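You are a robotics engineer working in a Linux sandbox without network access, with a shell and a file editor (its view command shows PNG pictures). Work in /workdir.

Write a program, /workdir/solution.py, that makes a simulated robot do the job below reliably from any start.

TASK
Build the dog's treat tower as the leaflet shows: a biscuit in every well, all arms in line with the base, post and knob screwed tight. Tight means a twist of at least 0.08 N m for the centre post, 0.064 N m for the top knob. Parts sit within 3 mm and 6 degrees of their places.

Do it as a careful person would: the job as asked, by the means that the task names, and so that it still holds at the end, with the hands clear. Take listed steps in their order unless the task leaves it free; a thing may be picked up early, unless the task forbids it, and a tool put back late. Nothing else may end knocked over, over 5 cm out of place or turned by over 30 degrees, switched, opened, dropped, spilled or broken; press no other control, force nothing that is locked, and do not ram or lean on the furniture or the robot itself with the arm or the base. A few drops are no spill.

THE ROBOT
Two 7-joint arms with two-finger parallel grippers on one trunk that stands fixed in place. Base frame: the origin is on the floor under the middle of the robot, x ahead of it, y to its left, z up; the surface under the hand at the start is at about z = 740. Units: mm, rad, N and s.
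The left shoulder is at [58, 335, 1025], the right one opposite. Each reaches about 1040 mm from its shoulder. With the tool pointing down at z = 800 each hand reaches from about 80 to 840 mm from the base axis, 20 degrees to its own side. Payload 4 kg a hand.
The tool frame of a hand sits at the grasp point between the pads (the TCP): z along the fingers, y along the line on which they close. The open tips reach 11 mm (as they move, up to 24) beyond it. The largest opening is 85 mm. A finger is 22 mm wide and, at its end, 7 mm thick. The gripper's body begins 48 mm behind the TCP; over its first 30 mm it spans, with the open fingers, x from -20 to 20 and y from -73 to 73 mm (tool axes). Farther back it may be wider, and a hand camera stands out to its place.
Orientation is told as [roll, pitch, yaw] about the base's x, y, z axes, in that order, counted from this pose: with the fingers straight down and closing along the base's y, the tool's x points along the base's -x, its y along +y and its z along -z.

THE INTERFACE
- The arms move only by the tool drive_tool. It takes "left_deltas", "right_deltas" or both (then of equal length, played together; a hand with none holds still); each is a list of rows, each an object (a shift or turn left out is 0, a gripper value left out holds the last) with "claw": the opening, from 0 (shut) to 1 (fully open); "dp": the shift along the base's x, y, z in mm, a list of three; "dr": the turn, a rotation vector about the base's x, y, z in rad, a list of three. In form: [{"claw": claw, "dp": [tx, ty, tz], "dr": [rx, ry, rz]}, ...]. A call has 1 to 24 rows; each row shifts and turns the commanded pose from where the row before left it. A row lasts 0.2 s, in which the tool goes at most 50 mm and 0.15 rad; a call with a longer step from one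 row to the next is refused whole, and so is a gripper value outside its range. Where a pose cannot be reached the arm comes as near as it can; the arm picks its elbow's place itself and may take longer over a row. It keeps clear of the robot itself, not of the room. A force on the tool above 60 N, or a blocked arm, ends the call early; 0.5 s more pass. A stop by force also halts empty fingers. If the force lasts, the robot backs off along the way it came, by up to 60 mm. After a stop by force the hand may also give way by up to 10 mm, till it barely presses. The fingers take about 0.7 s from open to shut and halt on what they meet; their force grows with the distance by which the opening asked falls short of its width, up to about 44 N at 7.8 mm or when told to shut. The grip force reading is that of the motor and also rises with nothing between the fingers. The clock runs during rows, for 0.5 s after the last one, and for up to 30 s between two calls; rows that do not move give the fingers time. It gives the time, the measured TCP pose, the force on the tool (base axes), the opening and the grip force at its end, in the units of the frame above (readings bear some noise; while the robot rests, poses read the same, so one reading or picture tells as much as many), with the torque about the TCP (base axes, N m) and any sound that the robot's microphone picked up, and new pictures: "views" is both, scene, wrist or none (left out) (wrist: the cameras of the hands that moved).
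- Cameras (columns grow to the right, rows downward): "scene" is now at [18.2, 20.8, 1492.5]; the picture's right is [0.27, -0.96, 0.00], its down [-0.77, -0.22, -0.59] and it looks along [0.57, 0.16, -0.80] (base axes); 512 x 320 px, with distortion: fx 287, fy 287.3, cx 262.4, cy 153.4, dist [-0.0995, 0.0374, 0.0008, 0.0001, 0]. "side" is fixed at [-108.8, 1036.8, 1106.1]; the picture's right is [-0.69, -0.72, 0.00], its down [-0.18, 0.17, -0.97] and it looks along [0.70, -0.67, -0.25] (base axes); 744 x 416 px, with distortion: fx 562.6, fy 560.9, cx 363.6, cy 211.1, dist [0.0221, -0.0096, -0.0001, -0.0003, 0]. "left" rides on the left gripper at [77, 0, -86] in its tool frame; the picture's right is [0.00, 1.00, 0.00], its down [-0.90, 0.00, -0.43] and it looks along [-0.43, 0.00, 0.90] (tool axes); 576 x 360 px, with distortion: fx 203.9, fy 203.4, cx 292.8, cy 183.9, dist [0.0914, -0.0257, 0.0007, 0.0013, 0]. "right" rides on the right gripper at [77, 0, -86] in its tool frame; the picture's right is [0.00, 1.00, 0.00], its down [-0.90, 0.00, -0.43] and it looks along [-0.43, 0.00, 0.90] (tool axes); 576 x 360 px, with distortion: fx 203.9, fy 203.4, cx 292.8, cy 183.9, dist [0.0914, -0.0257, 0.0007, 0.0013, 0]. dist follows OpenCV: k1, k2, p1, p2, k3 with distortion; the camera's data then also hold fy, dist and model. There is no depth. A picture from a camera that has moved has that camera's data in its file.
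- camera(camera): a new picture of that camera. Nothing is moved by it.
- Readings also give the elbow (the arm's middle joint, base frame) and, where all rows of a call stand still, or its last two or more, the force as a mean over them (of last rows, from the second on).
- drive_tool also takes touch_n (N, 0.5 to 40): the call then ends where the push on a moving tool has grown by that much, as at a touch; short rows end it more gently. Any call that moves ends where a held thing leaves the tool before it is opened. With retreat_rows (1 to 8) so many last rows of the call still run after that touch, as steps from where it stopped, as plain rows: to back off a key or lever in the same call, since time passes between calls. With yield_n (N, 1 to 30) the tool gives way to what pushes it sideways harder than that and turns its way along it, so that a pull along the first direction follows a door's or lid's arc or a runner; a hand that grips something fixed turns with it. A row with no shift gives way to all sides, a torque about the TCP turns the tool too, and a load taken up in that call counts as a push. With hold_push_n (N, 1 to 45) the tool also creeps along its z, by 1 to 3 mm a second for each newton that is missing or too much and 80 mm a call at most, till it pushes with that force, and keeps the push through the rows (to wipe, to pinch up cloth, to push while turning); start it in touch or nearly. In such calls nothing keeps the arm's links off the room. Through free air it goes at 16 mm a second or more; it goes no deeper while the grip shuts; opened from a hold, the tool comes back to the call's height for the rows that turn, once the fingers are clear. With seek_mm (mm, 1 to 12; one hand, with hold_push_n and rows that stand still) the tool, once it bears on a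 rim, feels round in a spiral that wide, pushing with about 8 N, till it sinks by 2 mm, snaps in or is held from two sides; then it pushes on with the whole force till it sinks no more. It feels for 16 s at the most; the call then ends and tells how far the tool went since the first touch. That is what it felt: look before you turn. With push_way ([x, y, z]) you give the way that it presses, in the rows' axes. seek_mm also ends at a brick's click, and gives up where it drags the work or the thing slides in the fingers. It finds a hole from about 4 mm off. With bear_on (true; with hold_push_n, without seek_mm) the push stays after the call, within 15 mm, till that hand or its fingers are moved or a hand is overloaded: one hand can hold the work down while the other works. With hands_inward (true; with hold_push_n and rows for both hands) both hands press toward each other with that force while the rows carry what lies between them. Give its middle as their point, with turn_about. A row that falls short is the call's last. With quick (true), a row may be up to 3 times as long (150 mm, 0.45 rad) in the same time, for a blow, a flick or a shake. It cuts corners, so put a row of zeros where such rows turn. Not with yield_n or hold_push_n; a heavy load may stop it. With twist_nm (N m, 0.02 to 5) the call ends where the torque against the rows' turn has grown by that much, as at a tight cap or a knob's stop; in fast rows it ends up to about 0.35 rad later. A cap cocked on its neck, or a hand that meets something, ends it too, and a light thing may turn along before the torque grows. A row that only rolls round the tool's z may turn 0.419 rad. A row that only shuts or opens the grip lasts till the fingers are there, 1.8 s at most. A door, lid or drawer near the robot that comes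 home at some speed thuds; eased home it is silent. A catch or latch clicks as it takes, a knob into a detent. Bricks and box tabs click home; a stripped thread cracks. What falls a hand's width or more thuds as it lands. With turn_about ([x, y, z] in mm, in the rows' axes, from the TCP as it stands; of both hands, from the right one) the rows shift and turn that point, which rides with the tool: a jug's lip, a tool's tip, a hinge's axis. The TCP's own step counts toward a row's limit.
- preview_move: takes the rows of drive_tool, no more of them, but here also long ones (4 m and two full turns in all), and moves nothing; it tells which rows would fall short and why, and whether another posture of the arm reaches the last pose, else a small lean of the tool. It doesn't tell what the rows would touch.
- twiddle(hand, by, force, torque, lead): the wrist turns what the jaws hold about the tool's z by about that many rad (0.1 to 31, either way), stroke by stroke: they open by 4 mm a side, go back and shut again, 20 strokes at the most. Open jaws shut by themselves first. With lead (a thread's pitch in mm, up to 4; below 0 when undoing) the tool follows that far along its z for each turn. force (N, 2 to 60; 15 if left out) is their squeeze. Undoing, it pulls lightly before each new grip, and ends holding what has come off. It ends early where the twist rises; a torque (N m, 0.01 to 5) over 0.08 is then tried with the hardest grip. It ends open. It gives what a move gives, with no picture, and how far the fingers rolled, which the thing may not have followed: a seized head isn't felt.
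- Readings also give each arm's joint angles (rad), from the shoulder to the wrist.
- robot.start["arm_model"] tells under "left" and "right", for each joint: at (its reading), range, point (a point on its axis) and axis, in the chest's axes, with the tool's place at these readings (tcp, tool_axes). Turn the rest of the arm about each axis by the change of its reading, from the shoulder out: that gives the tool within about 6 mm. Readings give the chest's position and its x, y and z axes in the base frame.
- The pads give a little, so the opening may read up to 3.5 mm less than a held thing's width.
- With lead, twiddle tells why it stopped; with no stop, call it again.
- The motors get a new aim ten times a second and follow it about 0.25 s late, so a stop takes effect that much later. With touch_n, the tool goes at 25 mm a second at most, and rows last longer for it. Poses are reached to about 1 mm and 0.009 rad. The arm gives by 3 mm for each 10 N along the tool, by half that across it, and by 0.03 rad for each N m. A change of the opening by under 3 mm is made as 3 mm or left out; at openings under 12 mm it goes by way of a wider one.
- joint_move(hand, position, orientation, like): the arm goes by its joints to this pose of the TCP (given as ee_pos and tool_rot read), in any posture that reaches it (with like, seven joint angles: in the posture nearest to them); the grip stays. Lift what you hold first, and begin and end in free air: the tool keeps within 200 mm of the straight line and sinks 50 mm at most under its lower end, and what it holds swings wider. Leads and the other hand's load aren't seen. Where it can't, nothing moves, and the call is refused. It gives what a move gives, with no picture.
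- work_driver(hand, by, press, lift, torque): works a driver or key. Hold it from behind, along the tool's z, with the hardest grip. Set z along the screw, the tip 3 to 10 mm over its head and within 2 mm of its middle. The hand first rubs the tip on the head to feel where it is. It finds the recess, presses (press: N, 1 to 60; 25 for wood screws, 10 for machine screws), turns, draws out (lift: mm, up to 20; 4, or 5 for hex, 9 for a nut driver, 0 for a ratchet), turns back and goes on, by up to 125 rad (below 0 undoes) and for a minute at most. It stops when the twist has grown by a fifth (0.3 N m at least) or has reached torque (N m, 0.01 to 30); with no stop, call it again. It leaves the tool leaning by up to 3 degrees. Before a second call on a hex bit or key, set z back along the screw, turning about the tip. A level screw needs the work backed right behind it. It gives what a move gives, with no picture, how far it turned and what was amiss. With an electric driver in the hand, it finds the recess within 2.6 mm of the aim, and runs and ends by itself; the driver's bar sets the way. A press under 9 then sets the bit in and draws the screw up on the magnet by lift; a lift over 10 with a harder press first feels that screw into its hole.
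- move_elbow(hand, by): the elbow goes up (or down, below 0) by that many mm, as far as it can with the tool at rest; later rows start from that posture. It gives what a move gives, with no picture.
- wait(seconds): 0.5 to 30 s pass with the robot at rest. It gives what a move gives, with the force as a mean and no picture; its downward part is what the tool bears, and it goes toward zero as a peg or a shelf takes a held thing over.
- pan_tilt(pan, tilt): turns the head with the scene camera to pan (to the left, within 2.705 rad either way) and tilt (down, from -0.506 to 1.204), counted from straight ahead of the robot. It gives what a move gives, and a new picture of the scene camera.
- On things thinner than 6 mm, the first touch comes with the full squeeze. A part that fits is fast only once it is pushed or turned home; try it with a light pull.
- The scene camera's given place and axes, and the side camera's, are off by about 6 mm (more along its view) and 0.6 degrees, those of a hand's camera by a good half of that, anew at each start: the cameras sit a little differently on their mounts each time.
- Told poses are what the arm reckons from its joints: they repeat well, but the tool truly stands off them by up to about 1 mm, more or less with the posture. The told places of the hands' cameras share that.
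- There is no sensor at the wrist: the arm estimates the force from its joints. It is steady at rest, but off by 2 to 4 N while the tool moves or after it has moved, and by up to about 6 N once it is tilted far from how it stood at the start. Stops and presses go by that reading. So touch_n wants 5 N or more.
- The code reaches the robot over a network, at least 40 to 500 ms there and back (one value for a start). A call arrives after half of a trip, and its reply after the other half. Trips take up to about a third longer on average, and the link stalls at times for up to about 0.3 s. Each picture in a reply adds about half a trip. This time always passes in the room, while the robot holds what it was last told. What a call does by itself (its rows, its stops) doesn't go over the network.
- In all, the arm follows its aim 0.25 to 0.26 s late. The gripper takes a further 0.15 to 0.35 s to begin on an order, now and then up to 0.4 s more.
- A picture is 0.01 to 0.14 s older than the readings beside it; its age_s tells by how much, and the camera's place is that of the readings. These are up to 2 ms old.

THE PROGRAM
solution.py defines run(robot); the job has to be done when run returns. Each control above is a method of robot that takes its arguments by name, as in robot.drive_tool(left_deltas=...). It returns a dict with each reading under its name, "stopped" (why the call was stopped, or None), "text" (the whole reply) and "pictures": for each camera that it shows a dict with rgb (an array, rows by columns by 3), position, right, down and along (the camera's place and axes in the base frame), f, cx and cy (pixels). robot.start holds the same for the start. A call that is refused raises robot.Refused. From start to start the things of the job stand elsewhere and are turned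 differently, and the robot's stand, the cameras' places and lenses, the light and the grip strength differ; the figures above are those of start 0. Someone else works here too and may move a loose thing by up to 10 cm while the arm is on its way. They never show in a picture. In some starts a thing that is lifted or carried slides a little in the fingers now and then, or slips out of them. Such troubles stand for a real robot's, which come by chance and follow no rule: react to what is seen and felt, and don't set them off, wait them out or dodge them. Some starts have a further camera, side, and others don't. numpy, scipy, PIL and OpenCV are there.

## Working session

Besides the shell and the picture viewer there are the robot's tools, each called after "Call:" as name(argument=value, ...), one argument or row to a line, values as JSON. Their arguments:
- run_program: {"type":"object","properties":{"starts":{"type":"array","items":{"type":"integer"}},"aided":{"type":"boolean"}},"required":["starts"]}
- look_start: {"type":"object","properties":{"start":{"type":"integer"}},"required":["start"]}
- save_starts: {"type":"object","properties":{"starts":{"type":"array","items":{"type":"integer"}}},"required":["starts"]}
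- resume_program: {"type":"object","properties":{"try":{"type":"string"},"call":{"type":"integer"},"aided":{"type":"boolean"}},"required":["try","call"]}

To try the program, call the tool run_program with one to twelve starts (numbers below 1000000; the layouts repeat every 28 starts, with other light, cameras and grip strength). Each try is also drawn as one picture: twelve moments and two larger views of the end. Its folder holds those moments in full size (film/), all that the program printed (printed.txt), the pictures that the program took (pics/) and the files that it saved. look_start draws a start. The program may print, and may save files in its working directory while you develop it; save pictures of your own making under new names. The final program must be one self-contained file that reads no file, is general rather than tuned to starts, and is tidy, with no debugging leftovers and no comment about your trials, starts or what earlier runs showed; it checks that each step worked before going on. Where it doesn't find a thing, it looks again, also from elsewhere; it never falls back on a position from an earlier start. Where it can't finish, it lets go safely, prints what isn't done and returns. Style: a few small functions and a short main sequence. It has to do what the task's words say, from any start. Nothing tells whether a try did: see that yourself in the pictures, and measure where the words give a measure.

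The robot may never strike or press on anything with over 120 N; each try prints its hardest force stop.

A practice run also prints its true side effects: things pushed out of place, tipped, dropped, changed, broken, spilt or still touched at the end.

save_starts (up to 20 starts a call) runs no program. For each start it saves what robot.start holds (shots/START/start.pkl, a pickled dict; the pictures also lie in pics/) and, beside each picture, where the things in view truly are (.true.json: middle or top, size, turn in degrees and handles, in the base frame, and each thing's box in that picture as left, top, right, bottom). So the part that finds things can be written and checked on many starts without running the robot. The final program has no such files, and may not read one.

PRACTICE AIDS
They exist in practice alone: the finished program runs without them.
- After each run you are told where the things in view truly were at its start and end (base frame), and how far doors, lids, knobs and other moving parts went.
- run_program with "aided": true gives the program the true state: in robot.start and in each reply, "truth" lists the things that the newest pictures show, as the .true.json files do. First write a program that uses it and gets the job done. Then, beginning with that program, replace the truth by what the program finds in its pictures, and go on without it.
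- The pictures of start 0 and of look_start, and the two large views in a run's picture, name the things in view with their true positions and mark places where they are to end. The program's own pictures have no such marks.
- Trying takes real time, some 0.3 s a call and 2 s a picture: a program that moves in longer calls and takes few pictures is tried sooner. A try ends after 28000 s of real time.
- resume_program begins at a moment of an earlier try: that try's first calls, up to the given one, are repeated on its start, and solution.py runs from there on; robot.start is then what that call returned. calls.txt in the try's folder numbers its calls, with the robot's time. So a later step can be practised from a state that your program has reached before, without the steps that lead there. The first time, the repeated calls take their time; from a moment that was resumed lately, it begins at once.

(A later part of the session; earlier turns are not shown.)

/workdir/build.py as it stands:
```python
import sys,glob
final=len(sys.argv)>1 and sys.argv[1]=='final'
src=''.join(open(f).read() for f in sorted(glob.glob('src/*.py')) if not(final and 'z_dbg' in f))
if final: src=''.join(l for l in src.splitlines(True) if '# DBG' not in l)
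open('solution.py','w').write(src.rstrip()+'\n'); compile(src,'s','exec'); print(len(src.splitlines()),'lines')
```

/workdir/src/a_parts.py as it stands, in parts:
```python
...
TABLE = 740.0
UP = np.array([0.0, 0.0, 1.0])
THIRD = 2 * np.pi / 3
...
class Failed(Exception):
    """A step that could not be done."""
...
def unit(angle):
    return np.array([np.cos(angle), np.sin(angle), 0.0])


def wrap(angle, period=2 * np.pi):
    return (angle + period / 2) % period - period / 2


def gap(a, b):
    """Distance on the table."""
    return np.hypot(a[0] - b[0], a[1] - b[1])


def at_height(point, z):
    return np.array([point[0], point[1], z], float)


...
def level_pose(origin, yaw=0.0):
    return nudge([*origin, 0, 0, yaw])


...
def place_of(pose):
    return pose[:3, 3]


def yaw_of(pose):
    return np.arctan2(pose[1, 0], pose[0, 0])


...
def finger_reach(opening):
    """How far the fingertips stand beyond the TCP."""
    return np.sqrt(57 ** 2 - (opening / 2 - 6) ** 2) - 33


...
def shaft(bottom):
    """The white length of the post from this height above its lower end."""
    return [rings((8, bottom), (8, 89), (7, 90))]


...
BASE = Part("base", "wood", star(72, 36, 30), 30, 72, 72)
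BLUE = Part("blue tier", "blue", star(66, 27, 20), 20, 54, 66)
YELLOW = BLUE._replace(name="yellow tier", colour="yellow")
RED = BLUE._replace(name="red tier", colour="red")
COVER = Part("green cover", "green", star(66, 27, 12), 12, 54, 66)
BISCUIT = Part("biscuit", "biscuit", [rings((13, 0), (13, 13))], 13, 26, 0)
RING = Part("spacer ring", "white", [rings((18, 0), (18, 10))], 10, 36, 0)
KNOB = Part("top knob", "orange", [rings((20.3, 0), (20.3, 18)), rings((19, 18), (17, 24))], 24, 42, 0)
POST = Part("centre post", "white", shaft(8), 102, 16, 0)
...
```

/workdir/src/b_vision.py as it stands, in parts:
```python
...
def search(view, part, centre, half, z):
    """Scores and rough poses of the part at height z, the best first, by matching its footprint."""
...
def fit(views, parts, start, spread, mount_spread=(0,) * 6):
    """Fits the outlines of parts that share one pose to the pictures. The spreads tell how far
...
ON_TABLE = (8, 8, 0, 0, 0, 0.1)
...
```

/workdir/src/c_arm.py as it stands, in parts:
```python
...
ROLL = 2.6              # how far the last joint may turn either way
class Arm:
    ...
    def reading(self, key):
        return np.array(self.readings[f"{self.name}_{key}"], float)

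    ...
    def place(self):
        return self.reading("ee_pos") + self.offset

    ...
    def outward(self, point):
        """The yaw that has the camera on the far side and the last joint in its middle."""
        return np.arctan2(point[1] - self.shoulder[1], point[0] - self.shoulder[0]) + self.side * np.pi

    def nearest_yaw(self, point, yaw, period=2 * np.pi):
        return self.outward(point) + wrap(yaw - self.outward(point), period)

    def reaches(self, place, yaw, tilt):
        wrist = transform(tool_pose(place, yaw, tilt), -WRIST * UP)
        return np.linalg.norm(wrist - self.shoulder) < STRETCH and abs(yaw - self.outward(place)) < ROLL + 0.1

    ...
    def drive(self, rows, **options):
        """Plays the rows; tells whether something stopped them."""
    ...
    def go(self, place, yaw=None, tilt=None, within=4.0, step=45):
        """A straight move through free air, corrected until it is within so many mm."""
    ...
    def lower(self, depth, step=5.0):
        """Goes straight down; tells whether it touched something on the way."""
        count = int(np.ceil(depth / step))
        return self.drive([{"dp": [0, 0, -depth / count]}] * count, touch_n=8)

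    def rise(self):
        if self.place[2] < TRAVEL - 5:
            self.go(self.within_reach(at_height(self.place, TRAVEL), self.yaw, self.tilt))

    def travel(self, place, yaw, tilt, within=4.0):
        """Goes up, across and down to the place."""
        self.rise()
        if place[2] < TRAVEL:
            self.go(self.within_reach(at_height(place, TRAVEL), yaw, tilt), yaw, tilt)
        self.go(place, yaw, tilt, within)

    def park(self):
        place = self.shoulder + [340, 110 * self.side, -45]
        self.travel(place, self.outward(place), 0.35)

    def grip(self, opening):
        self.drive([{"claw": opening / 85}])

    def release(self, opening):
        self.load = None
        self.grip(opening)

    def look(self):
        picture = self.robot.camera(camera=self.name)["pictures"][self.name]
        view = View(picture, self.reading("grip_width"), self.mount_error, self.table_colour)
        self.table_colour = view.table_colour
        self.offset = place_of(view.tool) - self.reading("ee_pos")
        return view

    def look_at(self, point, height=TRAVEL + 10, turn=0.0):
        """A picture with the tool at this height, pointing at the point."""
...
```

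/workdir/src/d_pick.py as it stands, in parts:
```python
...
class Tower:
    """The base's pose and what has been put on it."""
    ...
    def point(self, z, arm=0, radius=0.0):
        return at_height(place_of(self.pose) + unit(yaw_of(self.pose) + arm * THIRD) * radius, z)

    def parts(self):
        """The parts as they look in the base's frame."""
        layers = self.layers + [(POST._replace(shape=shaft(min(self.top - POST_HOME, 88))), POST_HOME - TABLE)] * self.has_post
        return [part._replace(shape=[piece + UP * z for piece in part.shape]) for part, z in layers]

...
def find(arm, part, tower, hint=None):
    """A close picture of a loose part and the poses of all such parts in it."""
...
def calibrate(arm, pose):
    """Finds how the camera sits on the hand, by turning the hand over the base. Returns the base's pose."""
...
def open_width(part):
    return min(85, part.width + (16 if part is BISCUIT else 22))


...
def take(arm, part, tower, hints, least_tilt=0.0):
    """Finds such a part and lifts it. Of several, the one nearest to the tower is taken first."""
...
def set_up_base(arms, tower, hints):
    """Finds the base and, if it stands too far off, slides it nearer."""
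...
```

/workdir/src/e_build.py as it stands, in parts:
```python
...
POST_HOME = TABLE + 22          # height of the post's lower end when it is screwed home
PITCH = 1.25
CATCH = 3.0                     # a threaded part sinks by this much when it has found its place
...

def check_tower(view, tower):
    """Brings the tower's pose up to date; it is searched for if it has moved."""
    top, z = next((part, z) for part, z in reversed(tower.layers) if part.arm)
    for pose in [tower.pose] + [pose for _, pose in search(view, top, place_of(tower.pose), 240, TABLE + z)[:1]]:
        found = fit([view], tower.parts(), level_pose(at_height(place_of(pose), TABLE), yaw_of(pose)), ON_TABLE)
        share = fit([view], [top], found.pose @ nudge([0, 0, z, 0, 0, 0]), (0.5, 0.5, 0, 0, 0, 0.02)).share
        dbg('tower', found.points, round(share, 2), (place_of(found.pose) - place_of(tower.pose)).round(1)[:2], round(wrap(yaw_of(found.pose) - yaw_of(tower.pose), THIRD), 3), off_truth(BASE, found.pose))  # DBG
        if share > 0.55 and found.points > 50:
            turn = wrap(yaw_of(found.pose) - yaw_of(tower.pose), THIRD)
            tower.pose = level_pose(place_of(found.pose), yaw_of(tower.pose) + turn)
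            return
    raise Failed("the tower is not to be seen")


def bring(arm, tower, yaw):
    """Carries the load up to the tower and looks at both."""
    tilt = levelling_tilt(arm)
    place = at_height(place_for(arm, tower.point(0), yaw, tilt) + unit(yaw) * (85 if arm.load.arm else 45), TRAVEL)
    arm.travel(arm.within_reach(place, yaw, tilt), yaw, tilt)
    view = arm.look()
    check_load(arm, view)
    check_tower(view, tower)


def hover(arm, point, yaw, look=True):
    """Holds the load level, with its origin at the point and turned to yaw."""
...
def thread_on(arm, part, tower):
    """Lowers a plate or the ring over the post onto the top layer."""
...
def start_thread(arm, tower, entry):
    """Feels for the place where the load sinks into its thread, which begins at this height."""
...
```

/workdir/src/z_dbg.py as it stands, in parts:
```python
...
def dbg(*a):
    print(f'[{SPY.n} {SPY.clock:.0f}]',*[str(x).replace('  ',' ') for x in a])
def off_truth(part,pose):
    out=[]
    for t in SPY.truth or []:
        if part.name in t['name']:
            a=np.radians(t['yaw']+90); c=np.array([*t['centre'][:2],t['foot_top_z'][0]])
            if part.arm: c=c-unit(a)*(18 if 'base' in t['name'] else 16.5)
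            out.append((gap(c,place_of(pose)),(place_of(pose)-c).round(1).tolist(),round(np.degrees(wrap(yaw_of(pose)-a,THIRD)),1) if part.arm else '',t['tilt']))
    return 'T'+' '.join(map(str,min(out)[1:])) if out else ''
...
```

Call:
run_program(
  starts=[9],
  aided=true,
)

```text
start 9: the program ran to its end; ended at 113 s after 72 calls; force stops 0; side effects: none; picture: runs/015_start9/film.png
truly, at the start (base frame, mm): puzzle base middle [743.0, 126.0, 755.0], turned 179.0 degrees; blue tier middle [592.0, 590.0, 750.0], turned 43.0 degrees; round biscuit middle [521.0, -57.0, 750.0], turned -83.0 degrees; round biscuit middle [528.0, -113.0, 750.0], turned -66.0 degrees; round biscuit middle [535.0, -169.0, 750.0], turned -49.0 degrees; yellow tier middle [566.0, 330.0, 750.0], turned -83.0 degrees; round biscuit middle [561.0, -52.0, 750.0], turned -43.0 degrees; round biscuit middle [568.0, -108.0, 750.0], turned -26.0 degrees; round biscuit middle [574.0, -164.0, 750.0], turned -9.0 degrees; red tier middle [783.0, 343.0, 750.0], turned -174.0 degrees; round biscuit middle [600.0, -47.0, 750.0], turned -3.0 degrees; round biscuit middle [607.0, -103.0, 750.0], turned 14.0 degrees; round biscuit middle [614.0, -159.0, 750.0], turned 31.0 degrees; green cover middle [786.0, -127.0, 746.0], turned -70.0 degrees; spacer ring middle [846.0, -281.0, 745.0], turned 104.0 degrees; centre post middle [704.0, -295.0, 795.0], turned -96.0 degrees
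truly, at the end (base frame, mm): puzzle base middle [570.0, 85.0, 755.0], turned 160.0 degrees; blue tier middle [592.0, 590.0, 750.0], turned 43.0 degrees; round biscuit middle [521.0, -57.0, 750.0], turned -83.0 degrees; round biscuit middle [528.0, -113.0, 750.0], turned -66.0 degrees; round biscuit middle [535.0, -169.0, 750.0], turned -49.0 degrees; yellow tier middle [566.0, 330.0, 750.0], turned -83.0 degrees; round biscuit middle [561.0, -52.0, 750.0], turned -43.0 degrees; round biscuit middle [568.0, -108.0, 750.0], turned -26.0 degrees; round biscuit middle [574.0, -164.0, 750.0], turned -9.0 degrees; red tier middle [783.0, 343.0, 750.0], turned -174.0 degrees; round biscuit middle [600.0, -47.0, 750.0], turned -3.0 degrees; round biscuit middle [607.0, -103.0, 750.0], turned 14.0 degrees; round biscuit middle [614.0, -159.0, 750.0], turned 31.0 degrees; green cover middle [786.0, -127.0, 746.0], turned -70.0 degrees; spacer ring middle [846.0, -281.0, 745.0], turned 104.0 degrees; centre post middle [576.0, 102.0, 818.0], turned -61.0 degrees
[16 30] calib [-2.349 4.768 -0.015 0.   0.  -0.002 -2.906 0.988 -0.277 -0.009 0.002 0.002 -0.114] 0.9744444444444444 rms 0.35
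[18 34] slide [744. 145. 740.] (array([-180., -40.,  0.]), -0.5)
[18 34] grasp base [744. 145. 740.] [-0.82 2.59 0.35 67.88]
[22 39] hover base 0.97 [-0.4 -0.3 0. ] T[-0.2, 0.5, 0.0] -0.7 0 -0.11
[25 44] grip 71.9 31.8 [-0.1 0.4 -0.8]
[42 76] calib [-2.18 -2.494 -0.049 0.   0.   0.002 0.052 2.268 -1.41 -0.003 0.002 0.001 -0.022] 0.9486033519553073 rms 0.47
[42 76] T[1.0, -0.3, 0.0] -0.2 0
[47 83] grasp centre post [ 705. -295. 744.] [-1.2 -3.08 0.  99. ]
[51 88] hover centre post 0.83 [-1.7 0.1 0. ] T[-0.2, -0.2, 0.0] 0 0.27
[54 93] grip 15.7 32.2 [ 0.2 -0.2 -0.5]
[58 98] load centre post 0.76 [-0.95 -0.51 0.16 0.  0.  0.  0.42] T[0.3, -0.2, 0.1] 0
[58 98] tower 196 0.94 [0.1 0.2] 0.002 T[1.1, -0.0, 0.0] -0.1 0
[61 100] load centre post 0.6 [-0.23 -0.01 0.12 0.  -0.  0.  0.35] T[0.7, 0.4, -0.4] 0
[65 105] rim -0.9
[68 108] feel [ 0.2 -0.6] -2.8 [-2.5 -1.6 2.9]
[72 112] tower 164 0.96 [ 0.1 -0. ] -0.005 T[0.2, -0.0, 0.0] -0.4 0
[72 112] [576.39674452 101.87260257 740.    ] 0.16797294963133208 [[1.0, -0.001, 0.0023, 0.0524], [0.001, 1.0, 0.0032, 2.268], [-0.0023, -0.0032, 1.0, -1.4099], [0.0, 0.0, 0.0, 1.0]] [27.135418 30.655382 34.45486 ]
```

```bash
cd /workdir && tail -2 runs/015_start9/calls.txt && cp src/f_main.py /tmp/f_main.py && cat > src/f_main.py <<'E'

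def run(robot):
    readings = dict(robot.start); readings.update(robot.wait(seconds=0.5))
    arm = Arm(robot, 'right', readings)
    arm.mount_error = np.array([[1.0, -0.001, 0.0023, 0.0524], [0.001, 1.0, 0.0032, 2.268], [-0.0023, -0.0032, 1.0, -1.4099], [0.0, 0.0, 0.0, 1.0]]); arm.table_colour=np.array([27.1,30.6,34.4])
    tower = Tower(); tower.pose = level_pose([576.4,101.9,740], 0.168); tower.has_post=True
    arm.look()
    out = arm.outward(tower.point(0)); z = 838
    def T(): return arm.reading('wrist_torque')[2]
    def tr():
        arm.look(); return [(t['name'][:3],t['centre'],t['yaw']) for t in SPY.truth if t['name'][:3] in('puz','cen')]
    arm.grip(32); arm.travel(tower.point(z), out + ROLL, 0, within=0.6)
    for i,tw in enumerate((0.06,0.1,0.1,0.1,0.1,0.1,0.1,0.14)):
        t0=T(); arm.grip(0); t1=T(); arm.drive([{'dp':[0,0,-2.5]}]); t2=T(); F=arm.reading('wrist_force'); y0=arm.yaw
        arm.drive([{'dr':[0,0,-0.4],'dp':[0,0,-0.08]}]*13, twist_nm=tw); t3=T(); y1=arm.yaw; F2=arm.reading('wrist_force'); zz=arm.place[2]
        arm.grip(32); t4=T()
        dbg(i,'turned',round(y1-y0,2),'T',t0,t1,t2,t3,t4,'F',F,F2,'z',round(zz,1),tr())
        n=int(np.ceil((out+ROLL-arm.yaw)/0.4)); arm.drive([{'dr':[0,0,(out+ROLL-arm.yaw)/n]}]*n)
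        arm.go(tower.point(z), out+ROLL, 0, within=0.6)
E
python3 build.py
```

```text
71 112.5 s drive_tool
72 112.6 s camera
831 lines
```

Call:
resume_program(
  try="015_start9",
  call=72,
  aided=true,
)

```text
start 9: the program ran to its end; ended at 214 s after 64 calls; force stops 0; side effects: none; picture: runs/016_start9/film.png
truly, at the start (base frame, mm): puzzle base middle [743.0, 126.0, 755.0], turned 179.0 degrees; blue tier middle [592.0, 590.0, 750.0], turned 43.0 degrees; round biscuit middle [521.0, -57.0, 750.0], turned -83.0 degrees; round biscuit middle [528.0, -113.0, 750.0], turned -66.0 degrees; round biscuit middle [535.0, -169.0, 750.0], turned -49.0 degrees; yellow tier middle [566.0, 330.0, 750.0], turned -83.0 degrees; round biscuit middle [561.0, -52.0, 750.0], turned -43.0 degrees; round biscuit middle [568.0, -108.0, 750.0], turned -26.0 degrees; round biscuit middle [574.0, -164.0, 750.0], turned -9.0 degrees; red tier middle [783.0, 343.0, 750.0], turned -174.0 degrees; round biscuit middle [600.0, -47.0, 750.0], turned -3.0 degrees; round biscuit middle [607.0, -103.0, 750.0], turned 14.0 degrees; round biscuit middle [614.0, -159.0, 750.0], turned 31.0 degrees; green cover middle [786.0, -127.0, 746.0], turned -70.0 degrees; spacer ring middle [846.0, -281.0, 745.0], turned 104.0 degrees; centre post middle [704.0, -295.0, 795.0], turned -96.0 degrees
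truly, at the end (base frame, mm): puzzle base middle [570.0, 85.0, 755.0], turned 160.0 degrees; blue tier middle [592.0, 590.0, 750.0], turned 43.0 degrees; round biscuit middle [521.0, -57.0, 750.0], turned -83.0 degrees; round biscuit middle [528.0, -113.0, 750.0], turned -66.0 degrees; round biscuit middle [535.0, -169.0, 750.0], turned -49.0 degrees; yellow tier middle [566.0, 330.0, 750.0], turned -83.0 degrees; round biscuit middle [561.0, -52.0, 750.0], turned -43.0 degrees; round biscuit middle [568.0, -108.0, 750.0], turned -26.0 degrees; round biscuit middle [574.0, -164.0, 750.0], turned -9.0 degrees; red tier middle [783.0, 343.0, 750.0], turned -174.0 degrees; round biscuit middle [600.0, -47.0, 750.0], turned -3.0 degrees; round biscuit middle [607.0, -103.0, 750.0], turned 14.0 degrees; round biscuit middle [614.0, -159.0, 750.0], turned 31.0 degrees; green cover middle [786.0, -127.0, 746.0], turned -70.0 degrees; spacer ring middle [846.0, -281.0, 745.0], turned 104.0 degrees; centre post middle [576.0, 102.0, 814.0], turned 130.0 degrees
[8 124] stop stopped in row 2 (right hand): the torque grew by the amount asked; the commanded pose is  [576.7 101.5 838.6] [-1.7 -1.8 1.2] 15.9
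[10 125] 0 turned -0.13 T 0.22 0.02 0.02 0.16 0.14 F [-0.8 -1.7 5.3] [-1.7 -1.8 1.2] z 838.6 [('puz', [570.0, 85.0, 755.0], 160.0), ('cen', [576.0, 102.0, 818.0], -69.0)]
[17 137] 1 turned -5.2 T 0.16 0.16 0.16 0.09 0.04 F [-1.8 -1.1 4. ] [-3.7 -3.8 4.4] z 836.4 [('puz', [570.0, 85.0, 755.0], 160.0), ('cen', [576.0, 102.0, 817.0], -7.0)]
[22 147] stop stopped in row 1 (right hand): the torque grew by the amount asked; the commanded pose is  [576.2 101.7 838. ] [-0.6 -1.6 0.3] 15.9
[24 148] 2 turned -0.05 T -0.05 -0.06 -0.08 0.24 0.23 F [-1. -1.8 5. ] [-0.6 -1.6 0.3] z 838.0 [('puz', [570.0, 85.0, 755.0], 160.0), ('cen', [576.0, 102.0, 817.0], -10.0)]
[29 153] stop stopped in row 2 (right hand): the torque grew by the amount asked; the commanded pose is  [576.7 101.8 838.2] [-1.5 -0.4 1.5] 15.9
[31 154] 3 turned -0.31 T 0.0 -0.01 0.0 0.23 0.22 F [-1.9 -0.8 4.1] [-1.5 -0.4 1.5] z 838.2 [('puz', [570.0, 85.0, 755.0], 160.0), ('cen', [576.0, 102.0, 817.0], -28.0)]
[38 166] 4 turned -5.2 T 0.09 0.22 0.23 0.23 0.17 F [-2.4 -2.2 5.2] [-3.1 -2.4 5. ] z 837.1 [('puz', [570.0, 85.0, 755.0], 160.0), ('cen', [576.0, 102.0, 816.0], 34.0)]
[43 176] stop stopped in row 3 (right hand): the torque grew by the amount asked; the commanded pose is  [576.2 102.5 837.8] [-1.9 0.3 -0.5] 15.9
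[45 177] 5 turned -0.5 T 0.08 0.08 0.09 0.33 0.3 F [-0.9 -0.7 3.3] [-1.9 0.3 -0.5] z 837.8 [('puz', [570.0, 85.0, 755.0], 160.0), ('cen', [576.0, 102.0, 816.0], 5.0)]
[50 188] stop stopped in row 13 (right hand): the torque grew by the amount asked; the commanded pose is [576.2 101.3 836.7] [-0.9 0.2 1.8] 15.9
[52 189] 6 turned -5.19 T 0.13 0.17 0.18 0.13 0.15 F [-2.8 -1.5 3.2] [-0.9 0.2 1.8] z 836.7 [('puz', [570.0, 85.0, 755.0], 160.0), ('cen', [576.0, 102.0, 815.0], 68.0)]
[60 206] 7 turned -5.2 T 0.22 0.23 0.24 0.09 0.13 F [-2.2 -0.8 3.8] [-4.4 -1.4 4.7] z 836.3 [('puz', [570.0, 85.0, 755.0], 160.0), ('cen', [576.0, 102.0, 814.0], 130.0)]
```

```bash
cd /workdir && python3 - <<'E'
s=open('src/f_main.py').read()
i=s.index('    for i,tw')
s=s[:i]+'''    for i,push in enumerate((7,7,7,7,7,7,10,0,0)):
        arm.grip(0); z0=arm.place[2]; y0=arm.yaw
        if push: arm.drive([{'dp':[0,0,0]}]*2+[{'dr':[0,0,-0.4]}]*13, hold_push_n=push)
        else: arm.drive([{'dr':[0,0,-0.25]}]*2)
        t3=T(); y1=arm.yaw; F2=arm.reading('wrist_force'); zz=arm.place[2]
        arm.grip(32); t4=T()
        dbg(i,'turned',round(y1-y0,2),'dT',round(t3-t4,2),'F',F2,arm.reading('wrist_force'),'sink',round(z0-zz,1),tr())
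        n=int(np.ceil((out+ROLL-arm.yaw)/0.4)); arm.drive([{'dr':[0,0,(out+ROLL-arm.yaw)/n]}]*n)
        arm.go(tower.point(z), out+ROLL, 0, within=0.6)
'''
open('src/f_main.py','w').write(s)
E
python3 build.py
```

```text
833 lines
```

Call:
resume_program(
  try="015_start9",
  call=72,
  aided=true,
)

```text
start 9: the program ran to its end; ended at 272 s after 73 calls; force stops 0; side effects: none; picture: runs/017_start9/film.png
truly, at the start (base frame, mm): puzzle base middle [743.0, 126.0, 755.0], turned 179.0 degrees; blue tier middle [592.0, 590.0, 750.0], turned 43.0 degrees; round biscuit middle [521.0, -57.0, 750.0], turned -83.0 degrees; round biscuit middle [528.0, -113.0, 750.0], turned -66.0 degrees; round biscuit middle [535.0, -169.0, 750.0], turned -49.0 degrees; yellow tier middle [566.0, 330.0, 750.0], turned -83.0 degrees; round biscuit middle [561.0, -52.0, 750.0], turned -43.0 degrees; round biscuit middle [568.0, -108.0, 750.0], turned -26.0 degrees; round biscuit middle [574.0, -164.0, 750.0], turned -9.0 degrees; red tier middle [783.0, 343.0, 750.0], turned -174.0 degrees; round biscuit middle [600.0, -47.0, 750.0], turned -3.0 degrees; round biscuit middle [607.0, -103.0, 750.0], turned 14.0 degrees; round biscuit middle [614.0, -159.0, 750.0], turned 31.0 degrees; green cover middle [786.0, -127.0, 746.0], turned -70.0 degrees; spacer ring middle [846.0, -281.0, 745.0], turned 104.0 degrees; centre post middle [704.0, -295.0, 795.0], turned -96.0 degrees
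truly, at the end (base frame, mm): puzzle base middle [630.0, 119.0, 755.0], turned 64.0 degrees; blue tier middle [592.0, 590.0, 750.0], turned 43.0 degrees; round biscuit middle [518.0, -72.0, 750.0], turned -87.0 degrees; round biscuit middle [521.0, -128.0, 750.0], turned -70.0 degrees; round biscuit middle [524.0, -184.0, 750.0], turned -53.0 degrees; yellow tier middle [564.0, 336.0, 750.0], turned -89.0 degrees; round biscuit middle [558.0, -70.0, 750.0], turned -47.0 degrees; round biscuit middle [561.0, -127.0, 750.0], turned -30.0 degrees; round biscuit middle [564.0, -182.0, 750.0], turned -13.0 degrees; red tier middle [783.0, 343.0, 750.0], turned -174.0 degrees; round biscuit middle [598.0, -68.0, 750.0], turned -7.0 degrees; round biscuit middle [601.0, -124.0, 750.0], turned 10.0 degrees; round biscuit middle [604.0, -180.0, 750.0], turned 27.0 degrees; green cover middle [786.0, -127.0, 746.0], turned -70.0 degrees; spacer ring middle [846.0, -281.0, 745.0], turned 104.0 degrees; centre post middle [647.0, 111.0, 813.0], turned -157.0 degrees
[9 133] 0 turned -5.2 dT 0.11 F [-3.2 -4.3 8.3] [-0.4 -0.2 1.4] sink 1.1 [('puz', [570.0, 85.0, 755.0], 160.0), ('cen', [576.0, 102.0, 817.0], 1.0)]
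[17 153] 1 turned -5.2 dT 0.15 F [-2.8 -4.4 6.6] [-0.5 -1.  0.7] sink 0.9 [('puz', [570.0, 85.0, 755.0], 160.0), ('cen', [576.0, 102.0, 816.0], 63.0)]
[24 172] 2 turned -5.19 dT 0.06 F [-1.8 -1.5 5.5] [-0.4 -0.8 0.4] sink 1.1 [('puz', [570.0, 85.0, 755.0], 160.0), ('cen', [576.0, 102.0, 815.0], 125.0)]
[31 192] 3 turned -5.2 dT -0.04 F [-2.4 -0.6 6.1] [-0.2 0.  0.8] sink 1.0 [('puz', [570.0, 85.0, 755.0], 160.0), ('cen', [576.0, 102.0, 814.0], -173.0)]
[39 212] 4 turned -5.19 dT 0.22 F [-3.3 -4.  7.1] [-0.6 -0.4 -0.4] sink 1.3 [('puz', [570.0, 85.0, 755.0], 160.0), ('cen', [576.0, 102.0, 813.0], -62.0)]
[43 228] stop stopped in row 13 (right hand): the held thing left the tool; the commanded pose is now th [573.6 106.4 833.1] [-0.4 -0.9 0.7] 0.0
[45 229] 5 turned -3.86 dT 0.0 F [-0.4 -0.9 0.7] [-0.5 -1.  0.7] sink 4.9 [('puz', [580.0, 84.0, 755.0], 142.0), ('cen', [591.0, 98.0, 813.0], -80.0)]
[53 248] 6 turned -5.2 dT -0.01 F [-2.5 1.2 10.3] [-1.6 -0.2 0.2] sink 38.2 [('puz', [611.0, 80.0, 755.0], 24.0), ('cen', [618.0, 64.0, 813.0], 162.0)]
[61 260] 7 turned -0.5 dT -0.05 F [-1.9 0.7 0. ] [-2.5 -1.2 1.5] sink -0.9 [('puz', [630.0, 119.0, 755.0], 64.0), ('cen', [647.0, 111.0, 813.0], -157.0)]
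[69 268] 8 turned -0.51 dT -0.04 F [-1.1 -0.1 1. ] [-0.9 0.8 1.8] sink -0.7 [('puz', [630.0, 119.0, 755.0], 64.0), ('cen', [647.0, 111.0, 813.0], -157.0)]
```

```bash
cd /workdir && python3 - <<'E'
e=open('src/e_build.py').read()
i=e.index('def check_tower'); j=e.index('def bring')
e=e[:i]+'''def check_tower(view, tower):
    """Brings the tower's pose up to date, also if it has moved; tells by how much it has turned."""
    top, z = next((part, z) for part, z in reversed(tower.layers) if part.arm)
    guesses = [tower.pose] + [pose for _, pose in search(view, top, place_of(tower.pose), 240, TABLE + z)[:1]]
    found = max((fit([view], tower.parts(), level_pose(at_height(place_of(pose), TABLE), yaw_of(pose)), ON_TABLE)
                 for pose in guesses), key=lambda each: each.points)
    turn = wrap(yaw_of(found.pose) - yaw_of(tower.pose), THIRD)
    dbg('tower', found.points, (place_of(found.pose) - place_of(tower.pose)).round(1)[:2], round(turn, 3), off_truth(BASE, found.pose))  # DBG
    if found.points < 55:
        raise Failed("the tower is not to be seen")
    tower.pose = level_pose(place_of(found.pose), yaw_of(tower.pose) + turn)
    return turn


'''+e[j:]
e+='''
def well_yaw(arm, tower, well):
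    """The yaw that has the fingers close across the well's arm."""
    return arm.nearest_yaw(tower.point(0, well, BLUE.arm), yaw_of(tower.pose) + well * THIRD, np.pi)


def well_tilt(arm, tower, well):
    point = tower.point(tower.top + 50, well, BLUE.arm)
    return next((tilt for tilt in np.arange(0, 0.6, 0.05) if arm.reaches(point, well_yaw(arm, tower, well), tilt)), 0.6)


def fill_well(arm, tower, well):
    """Lowers the biscuit into the well as far as the fingers can go, and lets go."""
    bring(arm, tower, well_yaw(arm, tower, well))
    hover(arm, tower.point(tower.top + 8, well, BLUE.arm), well_yaw(arm, tower, well))
    depth = arm.place[2] - finger_reach(BISCUIT.width) * np.cos(arm.tilt) - 11 * abs(np.sin(arm.tilt)) - tower.top - 1.5
    goal = arm.place[2] - depth
    if arm.lower(depth, step=4) and arm.place[2] > goal + 2.5:
        raise Failed("the biscuit does not enter the well")
    arm.release(BISCUIT.width + 8)


def stroke(arm, part, axis, angle, press=0.0):
    """Turns the part clockwise by the angle and opens again. Returns the torque that opening let go."""
    start = arm.outward(axis) + min(angle / 2, ROLL)
    count = int(np.ceil(abs(start - arm.yaw) / 0.4))
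    if count > 2:
        arm.drive([{"dr": [0, 0, (start - arm.yaw) / count]}] * count)
    arm.go(axis, start, 0, within=0.6)
    arm.grip(0)
    if not -5 < arm.reading("grip_width") - part.width < 3:
        raise Failed(f"the fingers have not got the {part.name}")
    count = int(np.ceil(angle / (0.4 if angle > 1 else 0.15)))
    turn = {"dr": [0, 0, -angle / count], "dp": [0, 0, -angle / count * PITCH / (2 * np.pi)]}
    arm.drive([{"dp": [0, 0, -press]}] * bool(press) + [turn] * count)
    torque = arm.reading("wrist_torque")[2]
    arm.grip(part.width + 15)
    return torque - arm.reading("wrist_torque")[2]


def screw_tight(arm, tower, part, home, thread):
    """Screws the part down by the length of its thread, then in short strokes until the whole
    tower turns along with it or the pads slip, either of which takes more than a tight fit."""
    def axis(above_home):
        return tower.point(home + above_home + (72 if part is POST else 27))

    arm.grip(open_width(part))
    arm.travel(axis(thread) + UP * 55, arm.outward(axis(0)) + ROLL, 0)
    check_tower(arm.look(), tower)
    left = thread / PITCH * 2 * np.pi - 0.3
    while left > 0:
        stroke(arm, part, axis(left * PITCH / (2 * np.pi)), min(left, 2 * ROLL), press=2)
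        left -= 2 * ROLL
    for short in range(20):
        twist = stroke(arm, part, axis(0), 0.6, press=3 if part is POST and short % 2 == 0 else 0)
        turn = check_tower(arm.look(), tower)
        dbg('short', short, round(twist, 2), round(turn, 2), [(t['centre'], t['yaw']) for t in SPY.truth or [] if part.name in t['name']])  # DBG
        if (turn < -0.1 or twist > 0.1) and (short or part is KNOB):
            return
    raise Failed(f"the {part.name} does not come tight")


def look_aslant(arm, tower):
    """A picture of the tower from above and aside, which shows its lower layers too."""
    arm.grip(85)
    aside = unit(arm.outward(tower.point(0)) - arm.side * np.pi / 2) * 1.5 * (tower.top - TABLE)
    view = arm.look_at(tower.point(tower.top) + aside, tower.top + 170)
    check_tower(view, tower)
    return view


def seen_at(view, part, pose):
    """The part's pose if it is seen at or near this one."""
    found = fit([view], [part], pose, (5, 5, 0, 0, 0, 0.1 if part.arm else 0))
    dbg('seen', part.name, round(found.share, 2), (place_of(found.pose) - place_of(pose)).round(1)[:2], round(np.degrees(yaw_of(found.pose) - yaw_of(pose)), 1), off_truth(part, found.pose))  # DBG
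    return found.pose if found.share > 0.5 else None


def is_at(arm, tower, part, point, within):
    model = POST._replace(shape=shaft(12)) if part is POST else part
    pose = seen_at(look_aslant(arm, tower), model, level_pose(point, yaw_of(tower.pose)))
    return pose is not None and gap(place_of(pose), point) < within + gap(point, point)

'''
open('src/e_build.py','w').write(e)
E
cat > src/f_main.py <<'E'

# ---------------------------------------------------------------- the job

class Job:
    def __init__(self, robot):
        readings = dict(robot.start)
        self.left, self.right = self.arms = [Arm(robot, name, readings) for name in ("left", "right")]
        self.troubles = (Failed, robot.Refused)
        self.tower, self.hints, self.busy = Tower(), {}, self.right

    def attempt(self, arm, what, step, tries=6):
        """Runs the step with the other arm parked, again after a trouble, until it tells that it is done."""
        if self.busy is not arm:
            self.busy.park()
            self.busy = arm
        dbg('=====', what)  # DBG
        for _ in range(tries):
            try:
                if step() is not False:
                    return
            except self.troubles as trouble:
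                print(f"{what}: {trouble}")
                if not arm.load:
                    arm.grip(min(85, arm.reading("grip_width") + 15))
                arm.rise()
        raise Failed(what)

    def add(self, arm, part, put, in_place, least_tilt=0.0):
        """Takes such a part and puts it on, until it is seen in its place."""
        tried = False

        def step():
            nonlocal tried
            if tried and not arm.load and in_place():
                return True
            tried = True
            if not arm.load:
                take(arm, part, self.tower, self.hints, least_tilt)
            put()
            return in_place()

        self.attempt(arm, f"putting on the {part.name}", step)

    def set_up(self):
        def calibrate_right():
            self.tower.pose = calibrate(self.right, find(self.right, BASE, Tower(), place_of(self.tower.pose))[1][0])

        self.attempt(self.left, "setting up the base", lambda: set_up_base(self.arms, self.tower, self.hints))
        self.attempt(self.right, "measuring the base", calibrate_right)

    def screw_on(self, part, entry, home):
        arm, tower = self.right, self.tower
        self.add(arm, part, lambda: start_thread(arm, tower, entry), lambda: is_at(arm, tower, part, entry - CATCH))
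        tower.has_post = True
        self.attempt(arm, f"tightening the {part.name}", lambda: screw_tight(arm, tower, part, home, entry - CATCH - home), 1)

    def stack(self, arm, part):
        tower = self.tower
        self.add(arm, part, lambda: thread_on(arm, part, tower), lambda: is_at(arm, tower, part, tower.top))
        tower.layers.append((part, tower.top - TABLE))

    def fill(self, well):
        arm, tower = self.right, self.tower
        self.add(arm, BISCUIT, lambda: fill_well(arm, tower, well),
                 lambda: is_at(arm, tower, BISCUIT, tower.top - 15, well), well_tilt(arm, tower, well))


def run(robot):
    job = Job(robot)
    try:
        job.set_up()
        job.screw_on(POST, TABLE + BASE.height, POST_HOME)
        for tier in (BLUE, YELLOW, RED):
            job.stack(job.left, tier)
            for well in range(3):
                job.fill(well)
        job.stack(job.right, COVER)
        job.stack(job.right, RING)
        job.screw_on(KNOB, POST_HOME + POST.height, POST_HOME + POST.height - 10)
        print("The tower is built.")
    except job.troubles as trouble:
        print(f"Not done: {trouble}, and the steps after it.")
    job.busy.park()
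    job.busy.look_at(job.tower.point(800), 1000); dbg([(t['name'][:8], t['centre'], t['yaw']) for t in SPY.truth or []])  # DBG
E
python3 - <<'E'
e=open('/workdir/src/e_build.py').read()
i=e.index('def is_at')
e=e[:i]+'''def is_at(arm, tower, part, z, well=None):
    """Looks whether the part sits at this height on the tower's axis, or in the given well."""
    view = look_aslant(arm, tower)
    point = tower.point(z) if well is None else tower.point(z, well, BLUE.arm)
    pose = seen_at(view, POST._replace(shape=shaft(12)) if part is POST else part, level_pose(point, yaw_of(tower.pose)))
    return pose is not None and bool(gap(place_of(pose), point) < (3 if well is None else 7.5))

'''
open('/workdir/src/e_build.py','w').write(e)
E
python3 build.py
```

```text
981 lines
```

Call:
run_program(
  starts=[9],
  aided=true,
)

```text
start 9: the program ran to its end; ended at 956 s after 644 calls; force stops 0; side effects: none; picture: runs/018_start9/film.png
truly, at the start (base frame, mm): puzzle base middle [743.0, 126.0, 755.0], turned 179.0 degrees; blue tier middle [592.0, 590.0, 750.0], turned 43.0 degrees; round biscuit middle [521.0, -57.0, 750.0], turned -83.0 degrees; round biscuit middle [528.0, -113.0, 750.0], turned -66.0 degrees; round biscuit middle [535.0, -169.0, 750.0], turned -49.0 degrees; yellow tier middle [566.0, 330.0, 750.0], turned -83.0 degrees; round biscuit middle [561.0, -52.0, 750.0], turned -43.0 degrees; round biscuit middle [568.0, -108.0, 750.0], turned -26.0 degrees; round biscuit middle [574.0, -164.0, 750.0], turned -9.0 degrees; red tier middle [783.0, 343.0, 750.0], turned -174.0 degrees; round biscuit middle [600.0, -47.0, 750.0], turned -3.0 degrees; round biscuit middle [607.0, -103.0, 750.0], turned 14.0 degrees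; round biscuit middle [614.0, -159.0, 750.0], turned 31.0 degrees; green cover middle [786.0, -127.0, 746.0], turned -70.0 degrees; spacer ring middle [846.0, -281.0, 745.0], turned 104.0 degrees; centre post middle [704.0, -295.0, 795.0], turned -96.0 degrees
truly, at the end (base frame, mm): puzzle base middle [570.0, 87.0, 755.0], turned 158.0 degrees; blue tier middle [593.0, 106.0, 780.0], turned -82.0 degrees; round biscuit middle [552.0, 43.0, 782.0], turned -46.0 degrees; round biscuit middle [552.0, 41.0, 802.0], turned -23.0 degrees; round biscuit middle [553.0, 44.0, 822.0], turned 0.0 degrees; yellow tier middle [593.0, 106.0, 800.0], turned -82.0 degrees; round biscuit middle [536.0, 158.0, 782.0], turned 54.0 degrees; round biscuit middle [536.0, 158.0, 802.0], turned 77.0 degrees; round biscuit middle [535.0, 155.0, 822.0], turned 100.0 degrees; red tier middle [571.0, 88.0, 820.0], turned 158.0 degrees; round biscuit middle [642.0, 112.0, 782.0], turned -27.0 degrees; round biscuit middle [641.0, 112.0, 802.0], turned -4.0 degrees; round biscuit middle [642.0, 112.0, 822.0], turned 18.0 degrees; green cover middle [566.0, 116.0, 836.0], turned 39.0 degrees; spacer ring middle [576.0, 103.0, 847.0], turned 143.0 degrees; centre post middle [577.0, 103.0, 813.0], turned -63.0 degrees
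740] down 10.8 [0.1 1. 1.2]
[521 741] load spacer ring 1.0 [ 0.33 0.12 -0.06 0.  0.  0.  -0.05] T[0.3, 0.3, 4.3] 7
[522 742] over [0.5 1. ]
[523 744] down 8.9 [-0.7 1.3 -0.5]
[525 745] load spacer ring 0.88 [ 0.51 0.05 -0.07 0.  0.  0.  -0.07] T[0.4, 0.8, 8.9] 22
[526 746] over [-0.3 1.4]
[527 748] down 7.2 [0.8 0.7 1.4]
[529 749] load spacer ring 0.74 [ 0.08 -0.02 0.11 0.  0.  0.  0.08] T[0.8, 0.3, 7.6] 20
[530 750] over [-1.4 0.1]
[531 752] down 4.5 [ 0.4 -0.2 0.4]
[533 754] load spacer ring 0.95 [-0.07 -0.04 0.19 0.  0.  0.  0.15] T[0.0, -0.3, 4.9] 12
[536 756] over [-1. -2.2]
[537 758] down 2.5 [-2.6 -1.7 7.6]
[543 765] tower 247 [0.9 1. ] 0.001 T[1.1, 1.4, 0.0] 0.3 0
[543 765] seen spacer ring 0.86 [-0.2 -0.5] 0.0 T[1.6, 1.6, 0.0] 0
[543 765] ===== putting on the top knob
[548 770] grasp top knob [ 587. -276. 740.] [-1.2 -3.03 0.  31.99]
[552 774] hover top knob 0.84 [0.8 0. 0. ]  -0.24
[555 778] grip 41.2 31.7 [ 0.6 -0. -0.4]
[559 784] load top knob 0.63 [ 1.06 -0.71 -1.45 0.  0.  0.  -0.75] 
[559 784] tower 274 [-0.5 -1.2] -0.001 T[0.6, 0.2, 0.0] 0.2 0
[562 787] load top knob 0.72 [ 0.55 0.02 -0.95 0.  0.  0.  -0.48] 
[564 790] rim -2.5
[567 794] feel [ 0.2 -0.3] -3.1 [-0.6 -1.8 1.2]
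[572 799] tower 250 [0.8 0.8] 0.004 T[1.4, 1.0, 0.0] 0.4 0
[572 799] seen top knob 0.8 [ 0.4 -1. ] 0.0 
[572 799] ===== tightening the top knob
[575 806] tower 286 [-0.5 -0.7] -0.007 T[0.9, 0.3, 0.0] 0.1 0
[623 924] tower 356 [-0.2 -0.6] 0.005 T[0.8, -0.2, 0.0] 0.3 0
[623 924] short 0 -0.04 0.0 []
[629 931] tower 340 [0. 0.1] -0.0 T[0.8, -0.1, 0.0] 0.3 0
[629 931] short 1 0.05 -0.0 []
[635 939] tower 327 [ 0.1 -0. ] 0.0 T[0.9, -0.2, 0.0] 0.3 0
[635 939] short 2 0.0 0.0 []
[640 946] tower 340 [-0.2 -0.1] 0.0 T[0.7, -0.2, 0.0] 0.3 0
[640 946] short 3 0.18 0.0 []
The tower is built.
[644 956] [('puzzle b', [570.0, 87.0, 755.0], 158.0), ('blue tie', [593.0, 106.0, 780.0], -82.0), ('round bi', [552.0, 43.0, 782.0], -46.0), ('round bi', [552.0, 41.0, 802.0], -23.0), ('round bi', [553.0, 44.0, 822.0], 0.0), ('yellow t', [593.0, 106.0, 800.0], -82.0), ('round bi', [536.0, 158.0, 782.0], 54.0), ('round bi', [536.0, 158.0, 802.0], 77.0), ('round bi', [535.0, 155.0, 822.0], 100.0), ('red tier', [571.0, 88.0, 820.0], 158.0), ('round bi', [642.0, 112.0, 782.0], -27.0), ('round bi', [641.0, 112.0, 802.0], -4.0), ('round bi', [642.0, 112.0, 822.0], 18.0), ('green co', [566.0, 116.0, 836.0], 39.0), ('spacer r', [576.0, 103.0, 847.0], 143.0), ('centre p', [577.0, 103.0, 813.0], -63.0)]
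```

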